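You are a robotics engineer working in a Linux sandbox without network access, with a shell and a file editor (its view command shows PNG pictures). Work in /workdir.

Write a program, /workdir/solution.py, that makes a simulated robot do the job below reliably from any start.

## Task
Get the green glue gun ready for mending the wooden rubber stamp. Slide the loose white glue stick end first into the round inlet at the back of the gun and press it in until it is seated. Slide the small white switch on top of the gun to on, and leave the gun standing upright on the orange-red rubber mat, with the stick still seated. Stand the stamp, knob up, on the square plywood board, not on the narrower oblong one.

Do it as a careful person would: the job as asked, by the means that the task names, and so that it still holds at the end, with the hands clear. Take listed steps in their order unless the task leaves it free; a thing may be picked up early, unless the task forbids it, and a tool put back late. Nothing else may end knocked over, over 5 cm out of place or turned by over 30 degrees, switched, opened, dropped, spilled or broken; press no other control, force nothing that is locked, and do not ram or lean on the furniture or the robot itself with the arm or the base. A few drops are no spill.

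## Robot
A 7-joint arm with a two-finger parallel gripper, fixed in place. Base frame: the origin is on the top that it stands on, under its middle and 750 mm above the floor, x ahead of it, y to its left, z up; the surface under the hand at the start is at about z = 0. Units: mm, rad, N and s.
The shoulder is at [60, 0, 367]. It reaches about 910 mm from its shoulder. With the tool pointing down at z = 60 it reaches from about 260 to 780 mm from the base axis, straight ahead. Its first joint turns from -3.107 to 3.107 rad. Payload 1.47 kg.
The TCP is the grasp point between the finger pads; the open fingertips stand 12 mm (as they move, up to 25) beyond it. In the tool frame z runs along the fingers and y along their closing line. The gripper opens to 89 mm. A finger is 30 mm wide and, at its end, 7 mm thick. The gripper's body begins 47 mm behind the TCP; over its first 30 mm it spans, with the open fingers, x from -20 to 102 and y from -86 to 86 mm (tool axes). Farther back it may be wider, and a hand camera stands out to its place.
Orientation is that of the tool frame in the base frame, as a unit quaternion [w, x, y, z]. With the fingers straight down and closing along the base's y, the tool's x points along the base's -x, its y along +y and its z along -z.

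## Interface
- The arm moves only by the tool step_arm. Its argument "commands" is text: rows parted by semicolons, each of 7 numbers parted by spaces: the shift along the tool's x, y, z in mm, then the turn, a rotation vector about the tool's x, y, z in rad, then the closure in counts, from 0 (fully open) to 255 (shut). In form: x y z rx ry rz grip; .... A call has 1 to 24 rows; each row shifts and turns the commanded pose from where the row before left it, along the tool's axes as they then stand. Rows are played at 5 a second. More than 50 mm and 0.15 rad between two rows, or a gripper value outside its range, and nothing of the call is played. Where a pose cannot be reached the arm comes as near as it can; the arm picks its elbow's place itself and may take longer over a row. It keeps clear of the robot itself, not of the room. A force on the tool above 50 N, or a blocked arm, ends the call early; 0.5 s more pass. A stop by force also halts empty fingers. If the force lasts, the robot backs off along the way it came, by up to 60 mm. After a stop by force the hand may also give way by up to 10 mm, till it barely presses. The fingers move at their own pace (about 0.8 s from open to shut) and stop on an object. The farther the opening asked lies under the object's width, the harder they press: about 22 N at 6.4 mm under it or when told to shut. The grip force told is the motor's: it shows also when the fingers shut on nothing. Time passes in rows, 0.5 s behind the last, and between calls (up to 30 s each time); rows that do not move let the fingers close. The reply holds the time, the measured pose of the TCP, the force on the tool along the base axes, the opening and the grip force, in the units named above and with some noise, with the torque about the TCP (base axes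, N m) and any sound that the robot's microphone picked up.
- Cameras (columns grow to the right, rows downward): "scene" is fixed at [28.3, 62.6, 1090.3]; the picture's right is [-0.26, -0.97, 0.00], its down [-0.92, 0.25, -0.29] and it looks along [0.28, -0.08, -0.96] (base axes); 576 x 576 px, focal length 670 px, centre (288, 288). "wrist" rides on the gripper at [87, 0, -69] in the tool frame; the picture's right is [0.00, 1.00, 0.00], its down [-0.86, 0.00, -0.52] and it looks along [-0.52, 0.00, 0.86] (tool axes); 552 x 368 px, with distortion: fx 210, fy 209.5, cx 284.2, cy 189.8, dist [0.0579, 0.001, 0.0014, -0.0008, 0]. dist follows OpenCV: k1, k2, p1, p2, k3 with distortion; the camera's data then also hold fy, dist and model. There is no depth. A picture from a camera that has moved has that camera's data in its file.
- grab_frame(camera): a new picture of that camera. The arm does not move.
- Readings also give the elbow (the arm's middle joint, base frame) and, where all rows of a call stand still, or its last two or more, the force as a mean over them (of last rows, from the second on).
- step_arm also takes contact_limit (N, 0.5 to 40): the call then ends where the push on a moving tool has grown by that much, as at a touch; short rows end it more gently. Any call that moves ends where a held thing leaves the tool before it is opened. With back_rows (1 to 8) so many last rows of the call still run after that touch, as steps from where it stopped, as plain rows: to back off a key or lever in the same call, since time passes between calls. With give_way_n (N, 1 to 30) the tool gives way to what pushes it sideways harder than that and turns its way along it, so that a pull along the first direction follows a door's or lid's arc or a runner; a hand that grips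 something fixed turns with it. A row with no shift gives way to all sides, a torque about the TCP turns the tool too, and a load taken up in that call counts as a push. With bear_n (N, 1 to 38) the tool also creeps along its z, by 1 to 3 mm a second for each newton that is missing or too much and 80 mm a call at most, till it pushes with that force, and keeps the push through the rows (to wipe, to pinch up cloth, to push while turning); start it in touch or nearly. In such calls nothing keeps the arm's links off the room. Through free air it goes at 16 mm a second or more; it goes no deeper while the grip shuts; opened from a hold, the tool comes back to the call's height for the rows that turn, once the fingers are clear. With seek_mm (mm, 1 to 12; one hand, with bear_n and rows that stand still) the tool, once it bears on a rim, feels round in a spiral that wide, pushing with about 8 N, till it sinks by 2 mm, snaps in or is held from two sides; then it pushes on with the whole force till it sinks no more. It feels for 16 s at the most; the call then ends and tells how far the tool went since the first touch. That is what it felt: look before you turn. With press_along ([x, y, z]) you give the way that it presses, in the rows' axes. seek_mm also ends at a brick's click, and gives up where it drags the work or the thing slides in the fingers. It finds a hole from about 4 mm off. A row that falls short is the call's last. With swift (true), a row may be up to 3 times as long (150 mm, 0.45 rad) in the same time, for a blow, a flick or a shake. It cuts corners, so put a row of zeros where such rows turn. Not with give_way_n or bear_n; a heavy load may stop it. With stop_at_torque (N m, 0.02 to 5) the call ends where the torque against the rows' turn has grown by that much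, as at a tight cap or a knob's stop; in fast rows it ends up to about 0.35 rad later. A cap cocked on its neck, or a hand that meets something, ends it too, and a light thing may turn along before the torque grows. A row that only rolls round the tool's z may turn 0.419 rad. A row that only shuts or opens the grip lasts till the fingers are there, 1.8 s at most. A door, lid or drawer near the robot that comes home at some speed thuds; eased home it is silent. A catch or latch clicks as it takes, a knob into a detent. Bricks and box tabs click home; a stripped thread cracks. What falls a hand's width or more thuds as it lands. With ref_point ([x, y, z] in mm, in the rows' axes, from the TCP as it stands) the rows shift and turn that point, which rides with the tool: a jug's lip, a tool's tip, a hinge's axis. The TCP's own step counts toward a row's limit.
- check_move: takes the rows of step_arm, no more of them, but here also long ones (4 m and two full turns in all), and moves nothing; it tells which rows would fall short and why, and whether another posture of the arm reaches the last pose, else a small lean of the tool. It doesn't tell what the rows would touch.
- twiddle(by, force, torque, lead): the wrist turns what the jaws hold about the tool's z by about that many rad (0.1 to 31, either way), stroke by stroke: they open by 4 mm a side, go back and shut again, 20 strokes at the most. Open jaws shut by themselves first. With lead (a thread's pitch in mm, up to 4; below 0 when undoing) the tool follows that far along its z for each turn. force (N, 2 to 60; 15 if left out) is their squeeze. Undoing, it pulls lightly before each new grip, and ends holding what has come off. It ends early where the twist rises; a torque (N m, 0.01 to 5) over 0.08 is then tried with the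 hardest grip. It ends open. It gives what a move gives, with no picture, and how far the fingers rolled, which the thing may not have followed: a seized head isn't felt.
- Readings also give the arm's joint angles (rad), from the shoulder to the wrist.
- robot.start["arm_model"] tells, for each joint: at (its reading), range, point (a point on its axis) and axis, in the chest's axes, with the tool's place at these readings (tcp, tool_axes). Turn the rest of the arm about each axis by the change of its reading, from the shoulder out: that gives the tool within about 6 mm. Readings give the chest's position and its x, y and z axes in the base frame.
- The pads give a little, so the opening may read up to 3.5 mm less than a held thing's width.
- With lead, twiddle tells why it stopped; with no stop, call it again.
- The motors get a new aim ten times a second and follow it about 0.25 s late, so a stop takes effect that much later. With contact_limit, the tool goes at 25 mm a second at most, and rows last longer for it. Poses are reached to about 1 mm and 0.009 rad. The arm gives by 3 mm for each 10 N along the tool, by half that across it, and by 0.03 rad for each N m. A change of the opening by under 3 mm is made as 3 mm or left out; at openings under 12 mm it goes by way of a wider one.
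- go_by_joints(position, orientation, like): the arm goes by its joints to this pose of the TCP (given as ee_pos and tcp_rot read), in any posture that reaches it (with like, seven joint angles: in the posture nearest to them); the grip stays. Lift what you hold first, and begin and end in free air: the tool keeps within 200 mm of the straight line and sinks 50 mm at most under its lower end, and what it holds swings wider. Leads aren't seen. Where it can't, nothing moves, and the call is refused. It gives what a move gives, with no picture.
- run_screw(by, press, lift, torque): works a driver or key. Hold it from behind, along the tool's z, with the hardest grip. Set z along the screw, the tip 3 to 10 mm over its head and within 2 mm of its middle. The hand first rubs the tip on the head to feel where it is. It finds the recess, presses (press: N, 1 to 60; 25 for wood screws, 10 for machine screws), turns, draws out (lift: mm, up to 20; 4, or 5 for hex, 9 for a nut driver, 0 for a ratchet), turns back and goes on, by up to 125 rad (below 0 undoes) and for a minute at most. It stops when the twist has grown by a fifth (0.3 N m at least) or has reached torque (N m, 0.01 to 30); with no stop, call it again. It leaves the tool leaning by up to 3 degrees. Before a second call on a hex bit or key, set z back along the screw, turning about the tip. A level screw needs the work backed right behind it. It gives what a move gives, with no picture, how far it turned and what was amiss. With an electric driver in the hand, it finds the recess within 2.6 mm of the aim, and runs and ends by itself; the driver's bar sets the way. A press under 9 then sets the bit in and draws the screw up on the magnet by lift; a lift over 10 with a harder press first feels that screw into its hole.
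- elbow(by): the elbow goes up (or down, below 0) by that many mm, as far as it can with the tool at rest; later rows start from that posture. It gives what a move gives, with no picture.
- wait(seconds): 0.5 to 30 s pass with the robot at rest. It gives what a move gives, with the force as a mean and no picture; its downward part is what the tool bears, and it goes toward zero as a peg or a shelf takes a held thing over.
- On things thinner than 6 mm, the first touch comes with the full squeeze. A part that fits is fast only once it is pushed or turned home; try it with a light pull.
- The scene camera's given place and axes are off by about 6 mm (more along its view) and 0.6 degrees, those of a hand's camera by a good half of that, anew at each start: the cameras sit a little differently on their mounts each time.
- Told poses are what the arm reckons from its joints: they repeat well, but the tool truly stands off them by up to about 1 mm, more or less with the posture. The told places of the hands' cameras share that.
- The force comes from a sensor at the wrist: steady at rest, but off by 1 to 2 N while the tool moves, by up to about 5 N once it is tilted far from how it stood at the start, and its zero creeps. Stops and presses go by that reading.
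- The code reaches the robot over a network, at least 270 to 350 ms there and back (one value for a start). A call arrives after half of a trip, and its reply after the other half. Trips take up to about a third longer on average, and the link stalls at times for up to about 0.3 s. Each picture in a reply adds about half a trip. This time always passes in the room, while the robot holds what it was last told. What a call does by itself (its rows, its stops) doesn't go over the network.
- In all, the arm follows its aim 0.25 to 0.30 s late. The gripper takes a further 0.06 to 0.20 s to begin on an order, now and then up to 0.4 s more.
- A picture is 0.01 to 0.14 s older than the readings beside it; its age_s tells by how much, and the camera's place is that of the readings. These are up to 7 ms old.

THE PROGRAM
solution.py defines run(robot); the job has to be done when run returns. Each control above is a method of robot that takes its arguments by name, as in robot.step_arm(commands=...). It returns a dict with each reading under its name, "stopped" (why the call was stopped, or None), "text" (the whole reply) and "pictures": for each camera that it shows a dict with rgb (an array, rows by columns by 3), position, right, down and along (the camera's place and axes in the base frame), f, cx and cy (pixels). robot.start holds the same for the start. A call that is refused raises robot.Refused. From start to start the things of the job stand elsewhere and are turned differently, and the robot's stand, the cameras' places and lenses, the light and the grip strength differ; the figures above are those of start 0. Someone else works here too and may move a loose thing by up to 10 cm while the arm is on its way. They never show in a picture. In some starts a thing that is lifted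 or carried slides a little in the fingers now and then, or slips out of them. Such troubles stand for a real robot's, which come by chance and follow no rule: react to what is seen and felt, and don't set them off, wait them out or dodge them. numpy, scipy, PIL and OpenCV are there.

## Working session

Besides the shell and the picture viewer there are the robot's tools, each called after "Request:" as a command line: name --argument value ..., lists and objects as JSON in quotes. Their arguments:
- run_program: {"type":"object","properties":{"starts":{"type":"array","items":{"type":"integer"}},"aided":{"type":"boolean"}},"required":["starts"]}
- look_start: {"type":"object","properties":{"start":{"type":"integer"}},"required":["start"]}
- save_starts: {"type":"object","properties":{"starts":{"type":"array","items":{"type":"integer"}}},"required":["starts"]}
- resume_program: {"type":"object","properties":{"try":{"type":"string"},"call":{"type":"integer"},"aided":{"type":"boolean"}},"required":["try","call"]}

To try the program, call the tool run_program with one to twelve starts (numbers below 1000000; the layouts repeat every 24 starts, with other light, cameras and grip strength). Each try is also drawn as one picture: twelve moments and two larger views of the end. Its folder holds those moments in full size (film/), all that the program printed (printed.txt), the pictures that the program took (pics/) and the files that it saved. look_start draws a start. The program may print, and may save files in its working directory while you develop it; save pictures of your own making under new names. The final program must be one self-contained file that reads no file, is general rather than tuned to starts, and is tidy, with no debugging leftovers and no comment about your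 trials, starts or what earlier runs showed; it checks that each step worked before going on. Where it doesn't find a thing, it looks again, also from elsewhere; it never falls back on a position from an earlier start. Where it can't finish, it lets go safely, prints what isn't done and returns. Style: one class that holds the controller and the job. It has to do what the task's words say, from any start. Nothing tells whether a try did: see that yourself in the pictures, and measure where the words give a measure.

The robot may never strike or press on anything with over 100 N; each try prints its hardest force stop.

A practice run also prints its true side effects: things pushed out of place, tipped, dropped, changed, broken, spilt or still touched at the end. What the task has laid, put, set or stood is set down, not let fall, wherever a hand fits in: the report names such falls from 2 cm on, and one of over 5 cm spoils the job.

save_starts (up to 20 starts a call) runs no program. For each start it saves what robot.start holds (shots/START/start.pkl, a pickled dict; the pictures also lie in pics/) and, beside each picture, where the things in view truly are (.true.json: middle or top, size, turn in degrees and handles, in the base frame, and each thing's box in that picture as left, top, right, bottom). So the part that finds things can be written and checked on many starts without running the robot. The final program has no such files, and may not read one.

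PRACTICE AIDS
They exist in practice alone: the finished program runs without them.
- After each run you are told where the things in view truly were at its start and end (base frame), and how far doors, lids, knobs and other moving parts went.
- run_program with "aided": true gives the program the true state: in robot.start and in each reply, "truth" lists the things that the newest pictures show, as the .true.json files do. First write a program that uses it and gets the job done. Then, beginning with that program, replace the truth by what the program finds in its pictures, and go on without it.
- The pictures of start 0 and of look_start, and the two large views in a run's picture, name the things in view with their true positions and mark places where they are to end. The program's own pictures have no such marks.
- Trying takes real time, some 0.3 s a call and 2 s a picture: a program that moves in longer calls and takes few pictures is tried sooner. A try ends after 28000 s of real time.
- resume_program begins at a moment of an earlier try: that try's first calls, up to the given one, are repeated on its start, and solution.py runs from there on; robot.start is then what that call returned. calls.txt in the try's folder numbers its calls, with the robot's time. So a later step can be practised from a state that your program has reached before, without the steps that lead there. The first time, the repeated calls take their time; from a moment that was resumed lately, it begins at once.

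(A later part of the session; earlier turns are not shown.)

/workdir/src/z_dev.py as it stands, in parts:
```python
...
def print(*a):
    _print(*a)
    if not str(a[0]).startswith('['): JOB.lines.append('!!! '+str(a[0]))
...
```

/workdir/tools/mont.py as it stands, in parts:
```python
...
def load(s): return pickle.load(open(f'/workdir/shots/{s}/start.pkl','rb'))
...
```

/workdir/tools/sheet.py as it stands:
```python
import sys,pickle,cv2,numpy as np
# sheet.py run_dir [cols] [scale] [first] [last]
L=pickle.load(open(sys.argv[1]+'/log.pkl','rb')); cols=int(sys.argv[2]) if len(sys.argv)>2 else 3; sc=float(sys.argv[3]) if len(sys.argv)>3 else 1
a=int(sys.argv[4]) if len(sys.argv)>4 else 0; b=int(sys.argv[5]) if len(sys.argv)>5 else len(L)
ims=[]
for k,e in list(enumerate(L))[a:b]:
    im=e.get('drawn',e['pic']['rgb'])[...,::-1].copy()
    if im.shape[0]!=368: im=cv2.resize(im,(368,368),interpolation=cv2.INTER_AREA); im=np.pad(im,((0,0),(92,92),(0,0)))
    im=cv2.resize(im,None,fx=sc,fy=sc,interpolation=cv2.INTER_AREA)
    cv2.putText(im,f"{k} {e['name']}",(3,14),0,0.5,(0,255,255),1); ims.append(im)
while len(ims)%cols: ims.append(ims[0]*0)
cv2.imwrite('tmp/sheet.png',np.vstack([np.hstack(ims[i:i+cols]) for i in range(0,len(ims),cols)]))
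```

Request:
run_program --starts '[0,1,2,3]' --aided true

```text
start 0: the program ran to its end; ended at 583 s after 320 calls; force stops 0; side effects: stamp tipped; stamp was not pressed home; picture: runs/021_start0/film.png
truly, at the start (base frame, mm): hot melt stick middle [318.0, 78.0, 5.0], turned -135.0 degrees; glue gun inlet top [472.0, -164.0, 95.0], turned 120.0 degrees; glue gun switch middle [507.0, -173.0, 117.0], slid to 0.0 (shut 0.0, open 9.0); rubber stamp middle [154.0, 327.0, 38.0], turned 56.0 degrees; plywood coaster blank middle [479.0, 204.0, 3.0], turned 72.0 degrees; glue gun middle [454.0, -159.0, 56.0], turned 165.0 degrees; iron rest top [187.0, -189.0, 6.0], turned 43.0 degrees; glue drip tile middle [503.0, 8.0, 3.0], turned 49.0 degrees; dryer switch middle [647.0, 53.0, 58.0], slid to 0.0 (shut 0.0, open 9.0); craft dryer middle [665.0, 71.0, 27.0], turned 45.0 degrees; flat paste brush middle [547.0, 301.0, 87.0], turned 45.0 degrees
truly, at the end (base frame, mm): hot melt stick middle [255.0, -259.0, 100.0], turned -137.0 degrees; glue gun inlet top [222.0, -221.0, 101.0], turned -158.0 degrees; glue gun switch middle [240.0, -241.0, 123.0], slid to 8.3 (shut 0.0, open 9.0); rubber stamp middle [459.0, 212.0, 17.0], turned 67.0 degrees; plywood coaster blank middle [494.0, 206.0, 3.0], turned 76.0 degrees; glue gun middle [208.0, -207.0, 62.0], turned 133.0 degrees; silicone iron rest middle [187.0, -189.0, 3.0], turned 43.0 degrees
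truly, parts that move: glue gun switch slides from 0 (shut) to 9 (open) mm: 0 at the start, 0 to 8.3 on the way, 8.3 at the end; dryer switch slides from 0 (shut) to 9 (open) mm: 0 at the start, 0 to 0 on the way, 0 at the end; glue pump slides from 0 (shut) to 13 (open) mm: -0 at the start, -0 to -0 on the way, -0 at the end; glue gun trigger slides from 0 (shut) to 13 (open) mm: -0 at the start, -0 to -0 on the way, -0 at the end
[83]   enter 0 False F [1.3, -0.4, 0.1]
Setback: the gun has slipped out of the fingers.
Setback: the gun has slipped out of the fingers.
[305]   see #38 gun True q=0.97 shift 19.6 err [-1.8  1.6 -0. ]
[327]   see #40 gun True q=0.86 shift 32.3 err [-3.1  0.2 -0.2]
[349]   see #42 gun True q=0.98 shift 18.4 err [-2.   0.4 -0.1]
Setback: the stamp has slipped out of the fingers.
[468]   see #55 stamp False q=-0.46 shift 0.0 err [  0.8 -22.7 -10.6]
[472]   see #56 stamp True q=0.85 shift 22.1 err [ 21.1 -13.9   9.5]
[482]   see #57 stamp False q=0.44 shift 0.0 err [ 21.1 -13.9   9.5]
Setback: the stamp is no longer where it was.
[500]   see #60 stamp False q=0.40 shift 0.0 err [ 22.6 -15.4  -2.9]
Setback: the stamp is no longer where it was.
[510]   see #62 stamp True q=0.56 shift 20.5 err [ 27.6   4.5 -58.5]
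[517]   see #63 stamp False q=0.35 shift 0.0 err [ 27.6   4.5 -58.5]
Setback: the stamp is no longer where it was.
[528]   see #65 stamp True q=0.60 shift 19.4 err [ 23.1 -14.4   0.9]
[537]   see #66 stamp False q=0.43 shift 0.0 err [ 23.1 -14.4   0.9]
Setback: the stamp is no longer where it was.
[547]   see #68 stamp False q=0.53 shift 0.0 err [ 23.1 -14.4   0.9]
[560]   see #70 stamp False q=0.43 shift 0.0 err [ 22.2 -13.8   8.8]
Setback: the stamp is no longer where it was.
Not done: stand the stamp on the board.

start 1: the program ran to its end; ended at 238 s after 139 calls; force stops 0; side effects: none; picture: runs/021_start1/film.png
truly, at the start (base frame, mm): hot melt stick middle [220.0, 280.0, 5.0], turned -90.0 degrees; glue gun inlet top [421.0, 196.0, 95.0], turned -26.0 degrees; glue gun switch middle [455.0, 184.0, 117.0], slid to 0.0 (shut 0.0, open 9.0); rubber stamp middle [84.0, 427.0, 38.0], turned -9.0 degrees; plywood coaster blank middle [256.0, 376.0, 3.0], turned -151.0 degrees; glue gun middle [402.0, 201.0, 56.0], turned 162.0 degrees; iron rest top [350.0, -36.0, 6.0], turned -152.0 degrees
truly, at the end (base frame, mm): hot melt stick middle [387.0, -92.0, 100.0], turned -146.0 degrees; glue gun inlet top [359.0, -50.0, 101.0], turned -73.0 degrees; glue gun switch middle [374.0, -72.0, 123.0], slid to 9.0 (shut 0.0, open 9.0); rubber stamp middle [257.0, 380.0, 43.0], turned -72.0 degrees; plywood coaster blank middle [256.0, 376.0, 3.0], turned -152.0 degrees; glue gun middle [348.0, -34.0, 62.0], turned 124.0 degrees; silicone iron rest middle [350.0, -36.0, 3.0], turned -152.0 degrees
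truly, parts that move: glue gun switch slides from 0 (shut) to 9 (open) mm: 0 at the start, 0 to 9 on the way, 9 at the end; dryer switch slides from 0 (shut) to 9 (open) mm: 0 at the start, 0 to 0 on the way, 0 at the end; glue gun trigger slides from 0 (shut) to 13 (open) mm: -0 at the start, -0 to -0 on the way, -0 at the end
The job is done.

start 2: the program ran to its end; ended at 270 s after 146 calls; force stops 0; side effects: none; picture: runs/021_start2/film.png
truly, at the start (base frame, mm): hot melt stick middle [283.0, 42.0, 5.0], turned -135.0 degrees; glue gun inlet top [391.0, -129.0, 95.0], turned 22.0 degrees; glue gun switch middle [425.0, -116.0, 117.0], slid to 0.0 (shut 0.0, open 9.0); rubber stamp middle [219.0, 246.0, 38.0], turned 1.0 degrees; plywood coaster blank middle [422.0, 149.0, 3.0], turned -93.0 degrees; glue gun middle [374.0, -137.0, 56.0], turned -159.0 degrees; iron rest top [112.0, -226.0, 6.0], turned 143.0 degrees
truly, at the end (base frame, mm): hot melt stick middle [162.0, -175.0, 100.0], turned -43.0 degrees; glue gun inlet top [127.0, -212.0, 101.0], turned 3.0 degrees; glue gun switch middle [146.0, -192.0, 123.0], slid to 9.0 (shut 0.0, open 9.0); rubber stamp middle [418.0, 150.0, 43.0], turned -35.0 degrees; plywood coaster blank middle [422.0, 149.0, 3.0], turned -93.0 degrees; glue gun middle [114.0, -226.0, 62.0], turned -134.0 degrees; iron rest top [112.0, -226.0, 6.0], turned 143.0 degrees; glue gun trigger middle [122.0, -217.0, 62.0], slid to -0.0 (shut 0.0, open 13.0); silicone iron rest middle [112.0, -226.0, 3.0], turned 143.0 degrees
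truly, parts that move: glue gun switch slides from 0 (shut) to 9 (open) mm: 0 at the start, 0 to 9 on the way, 9 at the end; glue gun trigger slides from 0 (shut) to 13 (open) mm: -0 at the start, -0 to -0 on the way, -0 at the end; dryer switch slides from 0 (shut) to 9 (open) mm: 0 at the start, 0 to 0 on the way, 0 at the end
Setback: the fingers have missed the stick.
[77]   see #12 stick True q=0.93 shift 75.9 err [ 2.6 -1.9 -0.4]
[194]   see #26 mat False q=0.27 shift 0.0 err [-2.9  2.  -0.8]
[250]   see #33 stamp False q=0.45 shift 0.0 err [1.6 3.8 0.6]
The job is done.

start 3: the program ran to its end; ended at 774 s after 425 calls; force stops 0; side effects: glue gun tipped; iron rest was pushed out of place; glue gun was not pressed home; picture: runs/021_start3/film.png
truly, at the start (base frame, mm): hot melt stick middle [280.0, -220.0, 5.0], turned 180.0 degrees; glue gun inlet top [150.0, -378.0, 95.0], turned 63.0 degrees; glue gun switch middle [118.0, -360.0, 117.0], slid to 0.0 (shut 0.0, open 9.0); rubber stamp middle [502.0, -142.0, 38.0], turned -26.0 degrees; plywood coaster blank middle [420.0, -252.0, 3.0], turned 52.0 degrees; glue gun middle [166.0, -387.0, 56.0], turned -29.0 degrees; iron rest top [-4.0, -220.0, 6.0], turned 98.0 degrees; glue drip tile middle [362.0, -400.0, 3.0], turned 4.0 degrees
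truly, at the end (base frame, mm): hot melt stick middle [92.0, -233.0, 17.0], turned 71.0 degrees; rubber stamp middle [422.0, -255.0, 43.0], turned 36.0 degrees; plywood coaster blank middle [420.0, -252.0, 3.0], turned 52.0 degrees; glue gun middle [2.0, -230.0, 27.0], turned 152.0 degrees; iron rest top [-64.0, -159.0, 6.0], turned 72.0 degrees; flat paste brush middle [600.0, -224.0, 87.0], turned 0.0 degrees; glue drip tile middle [362.0, -400.0, 3.0], turned 4.0 degrees; brush pot middle [600.0, -250.0, 40.0], turned 0.0 degrees; dryer switch middle [495.0, -470.0, 58.0], slid to 0.0 (shut 0.0, open 9.0); blank gift card middle [520.0, 0.0, 0.0], its own corners [[462.0, -46.0, 0.0], [588.0, -28.0, 0.0], [577.0, 47.0, 0.0], [451.0, 29.0, 0.0]], 100% lying open; plywood offcut middle [615.0, -100.0, 2.0], turned 86.0 degrees; craft dryer middle [520.0, -470.0, 27.0], turned 0.0 degrees
truly, parts that move: glue gun switch slides from 0 (shut) to 9 (open) mm: 0 at the start, 0 to 8.9 on the way, 8.9 at the end; dryer switch slides from 0 (shut) to 9 (open) mm: 0 at the start, 0 to 0 on the way, 0 at the end; glue gun trigger slides from 0 (shut) to 13 (open) mm: -0 at the start, -0 to -0 on the way, -0 at the end
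]
[458]   see #89 gun True q=0.17 shift 66.4 err [-34.6 -17.9  -4.9]
[465]   see #90 gun False q=0.20 shift 0.0 err [-34.6 -17.9  -4.9]
[470]   see #91 gun False q=0.06 shift 0.0 err [-34.6 -17.9  -4.9]
[473]   see #92 gun False q=0.08 shift 0.0 err [-34.6 -17.9  -4.9]
[477]   see #93 gun True q=0.17 shift 52.7 err [17.  -7.1 -0.9]
Setback: the gun cannot be made out.
[486]   see #94 gun False q=0.29 shift 0.0 err [17.  -7.1 -0.9]
[490]   see #95 gun False q=-0.08 shift 0.0 err [17.  -7.1 -0.9]
[493]   see #96 gun False q=0.12 shift 0.0 err [17.  -7.1 -0.9]
[498]   see #97 gun False q=0.23 shift 0.0 err [17.  -7.1 -0.9]
[533]   see #106 gun False q=0.23 shift 0.0 err [-11.4 -52.9 -16.2]
[537]   see #107 gun False q=0.27 shift 0.0 err [-11.4 -52.9 -16.2]
[541]   see #108 gun True q=0.22 shift 59.7 err [30.  -9.8 -1.6]
[546]   see #109 gun False q=0.29 shift 0.0 err [30.  -9.8 -1.6]
[550]   see #110 gun False q=-0.08 shift 0.0 err [30.  -9.8 -1.6]
[553]   see #111 gun True q=0.15 shift 62.2 err [-31.9 -15.3  -5.4]
[560]   see #112 gun False q=0.15 shift 0.0 err [-31.9 -15.3  -5.4]
[565]   see #113 gun False q=0.05 shift 0.0 err [-31.9 -15.3  -5.4]
[568]   see #114 gun False q=0.04 shift 0.0 err [-31.9 -15.3  -5.4]
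[572]   see #115 gun False q=0.28 shift 0.0 err [-31.9 -15.3  -5.4]
[610]   see #124 gun False q=0.25 shift 0.0 err [-11.2 -52.8 -15.9]
[614]   see #125 gun False q=0.29 shift 0.0 err [-11.2 -52.8 -15.9]
[618]   see #126 gun True q=0.23 shift 58.5 err [ 28.9 -10.3  -2. ]
Setback: the gun cannot be made out.
[630]   see #127 gun False q=0.29 shift 0.0 err [ 28.9 -10.3  -2. ]
[634]   see #128 gun False q=-0.09 shift 0.0 err [ 28.9 -10.3  -2. ]
[637]   see #129 gun True q=0.16 shift 61.8 err [-32.7 -15.2  -5.4]
[644]   see #130 gun False q=0.16 shift 0.0 err [-32.7 -15.2  -5.4]
[649]   see #131 gun False q=0.06 shift 0.0 err [-32.7 -15.2  -5.4]
[652]   see #132 gun False q=0.07 shift 0.0 err [-32.7 -15.2  -5.4]
[657]   see #133 gun False q=0.29 shift 0.0 err [-32.7 -15.2  -5.4]
[694]   see #142 gun False q=0.23 shift 0.0 err [-11.3 -53.  -16.5]
[697]   see #143 gun False q=0.25 shift 0.0 err [-11.3 -53.  -16.5]
[702]   see #144 gun True q=0.26 shift 59.1 err [ 29.4 -10.1  -1.7]
[705]   see #145 gun False q=0.28 shift 0.0 err [ 29.4 -10.1  -1.7]
[710]   see #146 gun False q=-0.07 shift 0.0 err [ 29.4 -10.1  -1.7]
[713]   see #147 gun True q=0.16 shift 62.5 err [-32.9 -15.1  -6.4]
Setback: the gun cannot be made out.
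Not done: stand the gun on the mat.
```

```bash
cd /workdir && head -120 runs/021_start0/dev.txt | cut -c1-230
```

```text
[20] survey offset [-1.2 -1.5  1.7] gun [-2.1 -1.5 -0. ] mat [-1.8 -2.7  0.2] board [ 1.9 -0.4 -0.1] stick [0.3 1.3 0.1] stamp [2.  1.4 0.1]
[34]   see #8 gun True q=0.96 shift 2.5 err [-2.3  1.  -0. ]
[34] state length None true -217.7 switch -0.2 true 0.0 tilt 0
[34] > insert_stick
[42]   see #9 stick True q=0.82 shift 0.9 err [ 0.4  0.4 -0.1]
[42]   plan the stick checks 1 cost 3.8
[48]   see #10 stick True q=0.87 shift 0.8 err [ 0.3  1.2 -0.1]
[56]   picked stick 10.7 [307.6  89.9  26.9] polar [-1.1  0.  -0. ] j [ 0.3  0.4 -0.   2.9 -0.2 -0.1  1.3]
[59]   inhand #11 stick [16.   0.7 21. ] tilt 90 op 10.7
[65]   inhand #12 stick [18.2  1.7 22.2] tilt 90 op 10.5
[65]   see #12 gun True q=0.74 shift 0.7 err [-2.   1.5 -0.1]
[70]   inhand #13 stick [19.3  1.  22.4] tilt 90 op 10.5
[70]   line_up #13 [0. 0. 0.] hold [65.1  0.1 21.4  0. ] err [-2.   1.5 -0.1]
[76]   inhand #14 stick [18.8  0.7 22.3] tilt 90 op 10.5
[76]   line_up #14 [-0.3 -0.   0. ] hold [64.  -0.1 21.4  0. ] err [-2.3  1.5 -0.1]
[83]   inhand #15 stick [19.1  1.  22.6] tilt 90 op 10.5
[83]   enter 0 False F [1.3, -0.4, 0.1]
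[85]   inhand #16 stick [17.9  1.1 21.9] tilt 90 op 10.5
[85]   line_up #16 [-0.6  0.3  0. ] hold [64.5  0.1 21.4  0. ] err [-2.9  2.6  1.9]
[91]   inhand #17 stick [18.6  1.1 22. ] tilt 90 op 10.5
[91]   line_up #17 [ 0.1 -0.3  0. ] hold [64.   0.1 21.4  0. ] err [-2.9  2.4  1.9]
[98]   inhand #18 stick [18.6  1.2 22.7] tilt 90 op 10.5
[98]   enter 1.5 True F [0.0, 0.1, -0.2]
[110]   see #19 gun True q=0.94 shift 1.4 err [-2.2  0.9  0.1]
[110] state length 53.8 true 55.1 switch -0.5 true 0.0 tilt 0
[110] > press_stick
[127]   see #20 gun True q=0.95 shift 1.5 err [-2.6  0.3  0.1]
[127] state length 44.7 true 44.6 switch -0.2 true 0.0 tilt 0
[127] > slide_switch
[143]   see #21 gun True q=0.95 shift 0.0 err [-2.6  0.3  0.1]
[143] state length 44.9 true 44.6 switch 7.9 true 8.3 tilt 0
[143] > move_gun
[154]   cord anchor [ 696.1 -365.2    0. ] winding -27.4
[156]   see #24 mat True q=0.94 shift 1.2 err [-0.8 -2.1  0.1]
[156]   plan the way to the mat checks 1 cost 89.0
[162]   see #25 gun True q=0.77 shift 1.6 err [-1.6 -0.9 -0.1]
[172]   picked gun 29.6 [ 485.7 -169.9   87.5] polar [ 0.1  0.  -0. ] j [ 0.1  0.5 -0.4  2.3  0.4  0.5 -0.4]
[172]   plan the way to the mat checks 1 cost 89.0 lift 61.0 turn -29.9 from [ 444.8 -156.6] mid [ 336. -267.] to [ 208.2 -208.6]
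[180]   inhand #26 gun [-43.3   0.8  29.7] tilt 1 op 29.6
[180]   see #26 mat True q=0.47 shift 0.4 err [-0.4 -2.  -0. ]
[200]   see #27 gun True q=0.97 shift 3.0 err [-2.6  0.8 -0.1]
[200] state length 44.7 true 43.6 switch 8.6 true 8.3 tilt 0
[200] > move_gun
[211]   cord anchor [ 580.8 -465.4    0. ] winding 13.6
[214]   see #30 mat True q=0.67 shift 1.0 err [ 0.  -2.9  0.1]
[214]   plan the way to the mat checks 1 cost 87.5
[218]   see #31 gun True q=0.80 shift 3.1 err [-0.7 -1.5 -0.1]
[227]   picked gun 29.6 [ 238.9 -239.4   93. ] polar [0.1 0.  0. ] j [ 0.8 -0.3 -1.9  2.8 -0.9  0.4  0.5]
[227]   plan the way to the mat checks 1 cost 87.5 lift 96.0 turn -0.8 from [ 209.6 -208.4] mid [ 208.9 -207.9] to [ 208.3 -207.4]
[231]    reply [ 238.7 -239.7  179.7] F [-0.2, -0.2, 0.4] op 0.0 stopped in row 12: the held thing left the tool; the commanded pose is []
!!! Setback: the gun has slipped out of the fingers.
[231] > recover
[244]   see #32 gun True q=0.97 shift 4.2 err [-1.6  2.5 -0.1]
[244] state length 54.1 true 56.5 switch 8.7 true 8.3 tilt 0
[244] > press_stick
[264]   see #33 gun True q=0.97 shift 2.1 err [-2.   0.7  0.3]
[264] state length 44.6 true 43.8 switch 8.6 true 8.3 tilt 0
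[264] > move_gun
[274]   cord anchor [ 577.7 -475.6    0. ] winding 5.9
[277]   see #36 mat True q=0.70 shift 0.4 err [-0.2 -2.6  0. ]
[277]   plan the way to the mat checks 1 cost 87.8
[282]   see #37 gun True q=0.80 shift 2.7 err [-0.8 -1.7  0.4]
[289]   picked gun 29.6 [ 273.1 -259.6   93.3] polar [ 0.2  0.  -0. ] j [ 1.  -0.4 -2.1  2.7 -0.8  0.4  0.4]
[289]   plan the way to the mat checks 1 cost 87.4 lift 61.0 turn -6.4 from [ 240.7 -231.2] mid [ 206.6 -244.2] to [ 208.2 -207.8]
[292]    reply [ 273.1 -258.7  147.8] F [-0.2, -0.3, 0.4] op 0.0 stopped in row 7: the held thing left the tool; the commanded pose is  []
!!! Setback: the gun has slipped out of the fingers.
[292] > recover
[305]   see #38 gun True q=0.97 shift 19.6 err [-1.8  1.6 -0. ]
[308]   see #39 gun True q=0.97 shift 0.2 err [-2.   1.6  0. ]
[308] state length 69.7 true 78.5 switch 8.8 true 8.3 tilt 0
[308] > press_stick
[327]   see #40 gun True q=0.86 shift 32.3 err [-3.1  0.2 -0.2]
[330]   see #41 gun True q=0.97 shift 0.7 err [-2.5 -0.1 -0.2]
[330] state length 66.3 true 75.0 switch 9.0 true 8.3 tilt 0
[330] > press_stick
[349]   see #42 gun True q=0.98 shift 18.4 err [-2.   0.4 -0.1]
[352]   see #43 gun True q=0.97 shift 0.0 err [-2.   0.3 -0.2]
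[352] state length 57.8 true 61.5 switch 8.8 true 8.3 tilt 0
[352] > press_stick
[370]   see #44 gun True q=0.97 shift 0.3 err [-1.8  0.2 -0.3]
[370] state length 44.5 true 43.9 switch 8.6 true 8.3 tilt 0
[370] > move_gun
[380]   cord anchor [ 569.1 -485.2    0. ] winding 2.1
[383]   see #47 mat True q=0.66 shift 0.3 err [ 0.1 -2.6  0.1]
[383]   plan the way to the mat checks 1 cost 87.9
[388]   see #48 gun True q=0.80 shift 2.3 err [-0.7 -1.8 -0.3]
[394]   picked gun 29.6 [ 251.1 -240.5   93.2] polar [ 0.2 -0.  -0. ] j [ 0.9 -0.3 -2.   2.8 -0.8  0.4  0.4]
[394]   plan the way to the mat checks 1 cost 87.9 lift 96.0 turn -7.6 from [ 217.7 -213. ] mid [ 212.8 -210.4] to [ 208.  -207.6]
[403]   inhand #49 gun [-45.1   0.7  31.8] tilt 1 op 29.6
[403]   see #49 mat True q=0.45 shift 0.5 err [-0.  -2.1  0.2]
[410]    reply [ 239.3 -239.    94.1] F [0.2, -0.1, -2.1] op 29.6 stopped in row 5: the force on the tool changed by as much as was aske []
[425]   see #50 gun True q=0.97 shift 2.7 err [-3.1  0.3 -0. ]
[425] state length 44.5 true 45.1 switch 8.6 true 8.3 tilt 0
[425] > stand_stamp
[434]   see #51 board True q=1.00 shift 2.2 err [-0.3 -0.9  0. ]
[438]   see #52 stamp True q=0.95 shift 1.8 err [ 1.1 -0.1  0.4]
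[438]   plan the stamp checks 1 cost 12.4
[442]   see #53 stamp True q=0.94 shift 0.4 err [ 1.4 -0.4  0.4]
[450]   picked stamp 27.5 [155.4 328.3  72. ] polar [ 0. -0.  0.] j [ 0.6  0.3  0.6  2.7 -0.7  0.3  0.5]
[450]   plan the way to the board checks 1 cost 30.7 lift 23.0 turn 32.2 from [155.1 327.9] mid [277.5 196.7] to [479.8 203.5]
[460]    reply [480.2 203.9  94.1] F [-0.4, -0.7, 0.4] op 0.0 stopped in row 3: the held thing left the tool; the commanded pose is  []
!!! Setback: the stamp has slipped out of the fingers.
[460] > recover
[464] > stand_stamp
[466]   see #54 board True q=0.84 shift 14.9 err [ 0.  -0.4  0.2]
[468]   see #55 stamp False q=-0.46 shift 0.0 err [  0.8 -22.7 -10.6]
[472]   see #56 stamp True q=0.85 shift 22.1 err [ 21.1 -13.9   9.5]
[472]   plan the stamp checks 1 cost 116.7
[482]   see #57 stamp False q=0.44 shift 0.0 err [ 21.1 -13.9   9.5]
!!! Setback: the stamp is no longer where it was.
[482] > recover
[489] > stand_stamp
[490]   see #58 board True q=0.77 shift 0.6 err [-0.2 -1.   0.3]
[492]   see #59 stamp True q=0.58 shift 2.1 err [ 22.6 -15.4  -2.9]
[492]   plan the stamp checks 1 cost 116.7
[500]   see #60 stamp False q=0.40 shift 0.0 err [ 22.6 -15.4  -2.9]
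!!! Setback: the stamp is no longer where it was.
[500] > recover
[506] > stand_stamp
[508]   see #61 board True q=0.77 shift 0.2 err [-0.2 -0.8  0.2]
```

View /workdir/runs/021_start0/film.png

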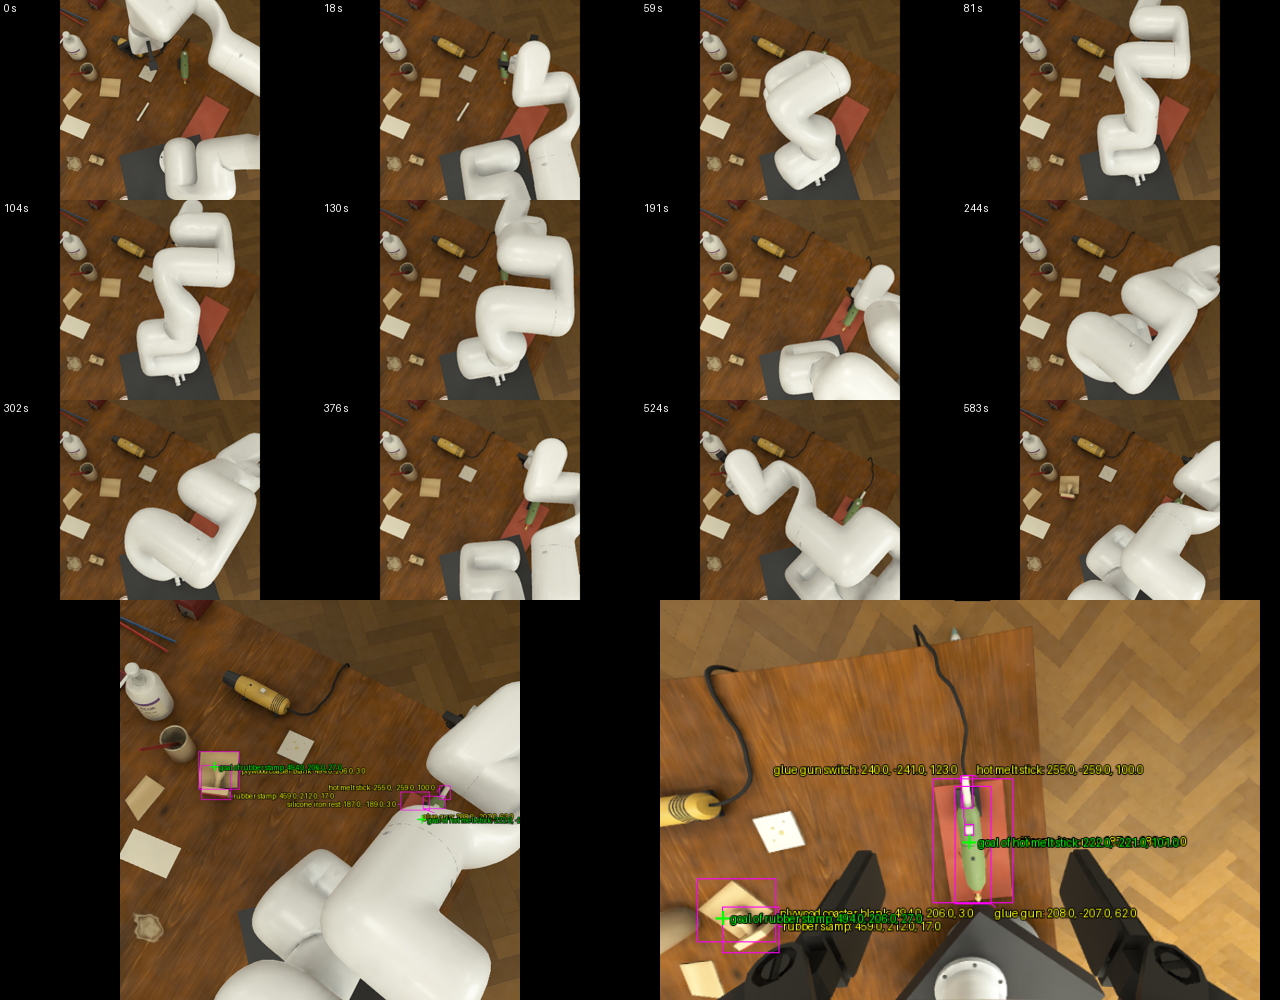

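```bash
cd /workdir && head -62 runs/021_start3/dev.txt | cut -c1-230; echo; cat runs/021_start2/dev.txt | cut -c1-200 | grep -v line_up
```

```text
[18] survey offset [ 2.3 -1.2 -0.1] gun [-0.9  0.3  0.4] mat [-0.2  0.6 -0.3] board [0.2 0.4 0.2] stick [-1.1 -0.3 -0.2] stamp [-0.8 -0.2  0.4]
[34]   see #8 gun True q=0.96 shift 0.5 err [-0.3  0.1  0.2]
[34] state length None true -43.7 switch -0.7 true 0.0 tilt 0
[34] > insert_stick
[37]   see #9 stick True q=0.91 shift 0.4 err [-1.2 -0.6  0.1]
[37]   plan the stick checks 1 cost 2.7
[46]   see #10 stick True q=0.93 shift 2.3 err [ 0.8  0.5 -0.3]
[52]   picked stick 10.8 [ 280.1 -235.9   26.2] polar [ 2.4 -0.  -0. ] j [-0.6  0.4 -0.1  2.7  0.7  0.1 -2.9]
[54]   inhand #11 stick [16.5 -0.9 20.4] tilt 90 op 10.8
[59]   inhand #12 stick [16.1 -1.1 20.7] tilt 90 op 10.8
[59]   see #12 gun True q=0.78 shift 1.1 err [0.7 0.1 0.2]
[64]   inhand #13 stick [16.6 -0.5 20.8] tilt 90 op 10.8
[64]   line_up #13 [-1.3  0.1  0. ] hold [63.2 -0.6 20.7  0. ] err [-0.6  0.1  0.2]
[69]   inhand #14 stick [16.1 -1.2 20.7] tilt 90 op 10.8
[69]   line_up #14 [0.4 0.2 0. ] hold [62.5 -0.6 20.7  0. ] err [-0.2  0.3  0.2]
[72]   inhand #15 stick [16.1 -0.6 21.1] tilt 90 op 10.8
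[72]   enter 0 True F [0.5, -0.3, -0.3]
[83]   see #16 gun True q=0.94 shift 0.2 err [-0.6  0.3  0.3]
[83] state length 52.7 true 55.5 switch 0.1 true 0.0 tilt 0
[83] > press_stick
[104]   see #17 gun True q=0.94 shift 3.0 err [-0.7 -0.3  0.6]
[104] state length 43.2 true 43.9 switch -0.4 true 0.0 tilt 0
[104] > slide_switch
[122]   see #18 gun True q=0.94 shift 1.0 err [-0.7 -0.5  0. ]
[122] state length 43.8 true 44.3 switch 8.8 true 8.9 tilt 0
[122] > move_gun
[128]   cord anchor [ 140.7 -773.8    0. ] winding 121.3
[130]   see #21 mat True q=0.97 shift 1.0 err [ 0.3 -0.2 -0.4]
[130]   plan the way to the mat checks 1 cost 24.9
[137]   see #22 gun True q=0.79 shift 0.8 err [-1.5 -0.3  0.1]
[148]   picked gun 29.5 [ 129.9 -367.4   86.7] polar [-2.2  0.  -0. ] j [-1.6  0.3  0.2  2.6 -0.2  0.3  2.4]
[148]   plan the way to the mat checks 1 cost 24.9 lift 34.0 turn 215.5 from [ 168.6 -387.6] mid [  58.2 -315.8] to [  -4.3 -219.9]
[160]   inhand #23 gun [-47.1  24.9  61.9] tilt 38 op 31.2
[160]   see #23 mat False q=-0.03 shift 0.0 err [-75.9  40.4  25.6]
[161]    reply [  37.6 -216.6  124.3] F [0.4, -3.5, -1.0] op 30.7 stopped in row 2: the force on the tool changed by as much as was aske []
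[174]   see #24 gun True q=0.08 shift 20.9 err [ -8.7 -14.7 -10.2]
[177]   see #25 gun False q=0.14 shift 0.0 err [ -8.7 -14.7 -10.2]
[182]   see #26 gun False q=-0.02 shift 0.0 err [ -8.7 -14.7 -10.2]
[185]   see #27 gun False q=0.07 shift 0.0 err [ -8.7 -14.7 -10.2]
[190]   see #28 gun False q=0.17 shift 0.0 err [ -8.7 -14.7 -10.2]
[211] survey offset [ 2.9 -1.1 -0.2] gun [-11.5 -53.  -16.1] mat [ 12.1 -62.6  16.1] board [-1.1  0.2  0.2] stick MISSING stamp [-0.1  0.2 -0.2]
[226]   see #37 gun False q=0.26 shift 0.0 err [-11.5 -53.  -16.1]
[229]   see #38 gun False q=0.26 shift 0.0 err [-11.5 -53.  -16.1]
[234]   see #39 gun True q=0.24 shift 59.1 err [ 29.1 -10.2  -1.9]
[237]   see #40 gun False q=0.28 shift 0.0 err [ 29.1 -10.2  -1.9]
[241]   see #41 gun False q=-0.08 shift 0.0 err [ 29.1 -10.2  -1.9]
[244]   see #42 gun True q=0.17 shift 62.4 err [-33.  -15.4  -6.4]
!!! Setback: the gun cannot be made out.
[244] > recover
[255]   see #43 gun False q=0.12 shift 0.0 err [-33.  -15.4  -6.4]
[260]   see #44 gun False q=0.05 shift 0.0 err [-33.  -15.4  -6.4]
[263]   see #45 gun False q=0.05 shift 0.0 err [-33.  -15.4  -6.4]
[268]   see #46 gun True q=0.17 shift 47.9 err [14.1 -7.  -0.6]
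[272]   see #47 gun True q=0.21 shift 30.9 err [ 29.5 -33.8 -14.1]
[275]   see #48 gun False q=0.17 shift 0.0 err [ 29.5 -33.8 -14.1]
[279]   see #49 gun False q=-0.05 shift 0.0 err [ 29.5 -33.8 -14.1]
[282]   see #50 gun True q=0.18 shift 66.4 err [-34.9 -17.5  -5.2]
!!! Setback: the gun cannot be made out.
[282] > recover
[291]   see #51 gun True q=0.19 shift 62.3 err [ 26.  -31.1  -0.4]
[294]   see #52 gun False q=0.16 shift 0.0 err [ 26.  -31.1  -0.4]
[298]   see #53 gun False q=-0.14 shift 0.0 err [ 26.  -31.1  -0.4]

[21] survey offset [-0.1 -0.8 -0.1] gun [-3.1 -2.1 -0. ] mat [-5.3  3.  -0.3] board [-3.3 -0.9 -0.5] stick [-2.7  6.  -0.6] stamp [-3.9  2.3 -0.3]
[36]   see #8 gun True q=0.95 shift 3.5 err [-0.6  0.3 -0.4]
[36] state length None true -45.8 switch 0.6 true 0.0 tilt 0
[36] > insert_stick
[43]   see #9 stick True q=0.89 shift 4.4 err [-3.1  1.6 -0.4]
[43]   plan the stick checks 1 cost 9.3
[48]   see #10 stick True q=0.88 shift 2.1 err [-1.   1.7 -1.1]
!!! Setback: the fingers have missed the stick.
[57] > recover
[71]   see #11 gun True q=0.94 shift 0.2 err [-0.5  0.  -0.4]
[71] state length None true 4.5 switch 0.7 true 0.0 tilt 0
[71] > insert_stick
[77]   see #12 stick True q=0.93 shift 75.9 err [ 2.6 -1.9 -0.4]
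[77]   plan the stick checks 1 cost 2.5
[83]   see #13 stick True q=0.96 shift 2.5 err [ 0.2 -1.7 -0.4]
[91]   picked stick 10.7 [299.8 124.9  26.7] polar [-1.3 -0.  -0. ] j [ 0.5  0.4 -0.2  2.8 -0.7 -0.1  1.8]
[92]   inhand #14 stick [16.2 -0.  20.9] tilt 90 op 10.4
[98]   inhand #15 stick [15.7  0.1 21.5] tilt 90 op 10.4
[98]   see #15 gun True q=0.75 shift 1.0 err [ 0.3 -0.6 -0.4]
[103]   inhand #16 stick [16.6 -0.7 20.8] tilt 90 op 10.4
[108]   inhand #17 stick [16.4  0.1 21. ] tilt 90 op 10.4
[115]   inhand #18 stick [17.4 -0.4 21.5] tilt 90 op 10.4
[115]   enter 0 True F [0.0, -0.2, -0.4]
[127]   see #19 gun True q=0.93 shift 2.0 err [-0.7  0.3 -0.4]
[127] state length 52.0 true 53.9 switch 0.7 true 0.0 tilt 0
[127] > press_stick
[144]   see #20 gun True q=0.93 shift 1.6 err [-1.   0.9 -0.4]
[144] state length 43.6 true 44.1 switch 0.7 true 0.0 tilt 0
[144] > slide_switch
[159]   see #21 gun True q=0.93 shift 0.8 err [-1.2  1.2 -0.6]
[159] state length 43.5 true 45.0 switch 9.9 true 9.0 tilt 0
[159] > move_gun
[169]   cord anchor [ 713.2 -329.6    0. ] winding -57.1
[172]   see #24 mat True q=0.98 shift 2.6 err [-2.9  2.  -0.8]
[172]   plan the way to the mat checks 1 cost 25.4
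[179]   see #25 gun True q=0.94 shift 0.2 err [-1.3  1.  -0.6]
[186]   picked gun 29.6 [ 412.9 -122.    86.7] polar [-2.5 -0.  -0. ] j [-0.6  0.3  0.2  2.6 -0.2  0.3  2.6]
[186]   plan the way to the mat checks 1 cost 25.4 lift 34.0 turn 31.8 from [ 372.5 -137.5] mid [ 244.3 -219.4] to [ 115.3 -224.9]
[194]   inhand #26 gun [44.   0.3 30.3] tilt 1 op 29.6
[194]   see #26 mat False q=0.27 shift 0.0 err [-2.9  2.  -0.8]
[198]    reply [ 141.9 -192.2   93.7] F [1.1, -1.1, -2.5] op 29.6 stopped in row 5: the force on the tool changed by as much as was aske []
[207]   see #27 gun True q=0.96 shift 1.0 err [-1.2  1.1 -1. ]
[207] state length 43.6 true 45.0 switch 9.6 true 9.0 tilt 0
[207] > stand_stamp
[212]   see #28 board True q=1.00 shift 0.2 err [-3.2 -0.7 -0.3]
[216]   see #29 stamp True q=0.91 shift 2.8 err [-1.2  3.2 -0.6]
[216]   plan the stamp checks 1 cost 3.6
[222]   see #30 stamp True q=0.95 shift 3.0 err [ 1.4  1.6 -0.9]
[229]   picked stamp 27.4 [220.4 247.5  72. ] polar [-1.2 -0.   0. ] j [ 1.8  0.2 -0.6  2.8  0.7  0.2  0.7]
[229]   plan the way to the board checks 1 cost 4.4 lift 23.0 turn -34.5 from [220.4 247.6] mid [310.5 193.5] to [421.4 152.2]
[236]   inhand #31 stamp [-1.8  1.8 31.8] tilt 3 op 27.4
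[236]   see #31 board True q=0.88 shift 2.8 err [-1.   1.1 -0.3]
[245] > stand_stamp
[249]   see #32 board True q=0.87 shift 2.9 err [-3.2 -0.9 -0.4]
[250]   see #33 stamp False q=0.45 shift 0.0 err [1.6 3.8 0.6]
[254]   see #34 stamp True q=0.91 shift 7.1 err [-4.3 -0.2 -1.2]
[264]   see #35 gun True q=0.97 shift 0.2 err [-1.4  1.1 -0.8]
[264] state length 43.1 true 45.0 switch 9.8 true 9.0 tilt 0
[264] > recover
!!! The job is done.
[270] real 299.7
```

View /workdir/runs/021_start3/film.png

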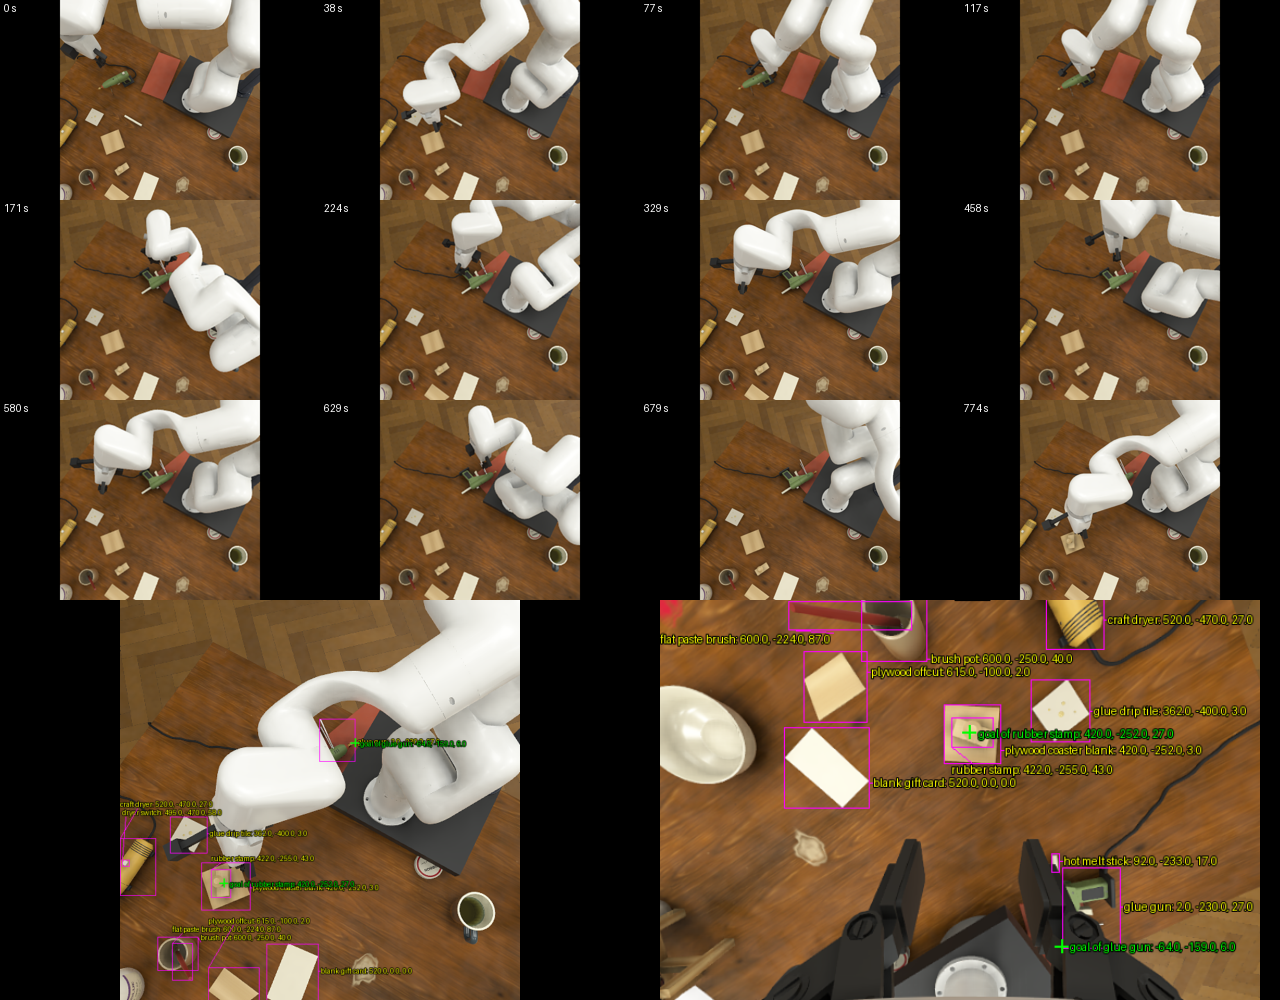

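```bash
cd /workdir && cat > tools/path.py <<'E'
import sys,pickle,numpy as np
c,P=pickle.load(open(f'runs/{sys.argv[1]}/clutter.pkl','rb')); a,b=float(sys.argv[2]),float(sys.argv[3])
for st,t,pose,F,T,op,j,h in P:
    if a<=t<=b: print(f'{t:.1f}',st,np.round(pose[0],1),'yaw',round(np.degrees(np.arctan2(pose[1][1,0],pose[1][0,0]))),'F',F,'T(tool)',np.round(np.array(T)@pose[1],2),op,h)
E
python tools/path.py 021_start3 146 168; python tools/sheet.py runs/021_start3 3 1 19 25
```

```text
147.6 move_gun [ 129.9 -367.4   86.7] yaw 152 F [-0.3, -0.9, 0.2] T(tool) [-0.04  0.03 -0.01] 29.5 None
149.9 move_gun [ 130.3 -367.5  121.1] yaw 152 F [0.1, -0.6, 0.1] T(tool) [ 0.09  0.09 -0.02] 30.0 gun
155.6 move_gun [  50.3 -339.7  121.2] yaw -79 F [0.8, -2.4, -0.3] T(tool) [ 0.18 -0.03  0.16] 30.0 gun
159.7 move_gun [  37.5 -216.7  123.1] yaw 7 F [-0.5, -3.9, 1.5] T(tool) [-0.5  -0.09  0.17] 31.2 gun
161.3 move_gun [  37.6 -216.6  124.3] yaw 7 F [0.4, -3.5, -1.0] T(tool) [-0.39 -0.    0.12] 30.7 gun
162.6 move_gun [  37.5 -213.3  123.2] yaw 8 F [-0.1, 0.2, -0.4] T(tool) [-0.02  0.03 -0.01] 37.9 None
163.9 move_gun [  37.5 -213.5  123.2] yaw 8 F [-0.1, 0.1, -0.3] T(tool) [-0.01  0.03 -0.01] 55.9 None
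165.6 move_gun [  38.1 -213.5  192.9] yaw 8 F [0.0, 0.0, -0.4] T(tool) [-0.    0.01  0.  ] 55.9 None
```

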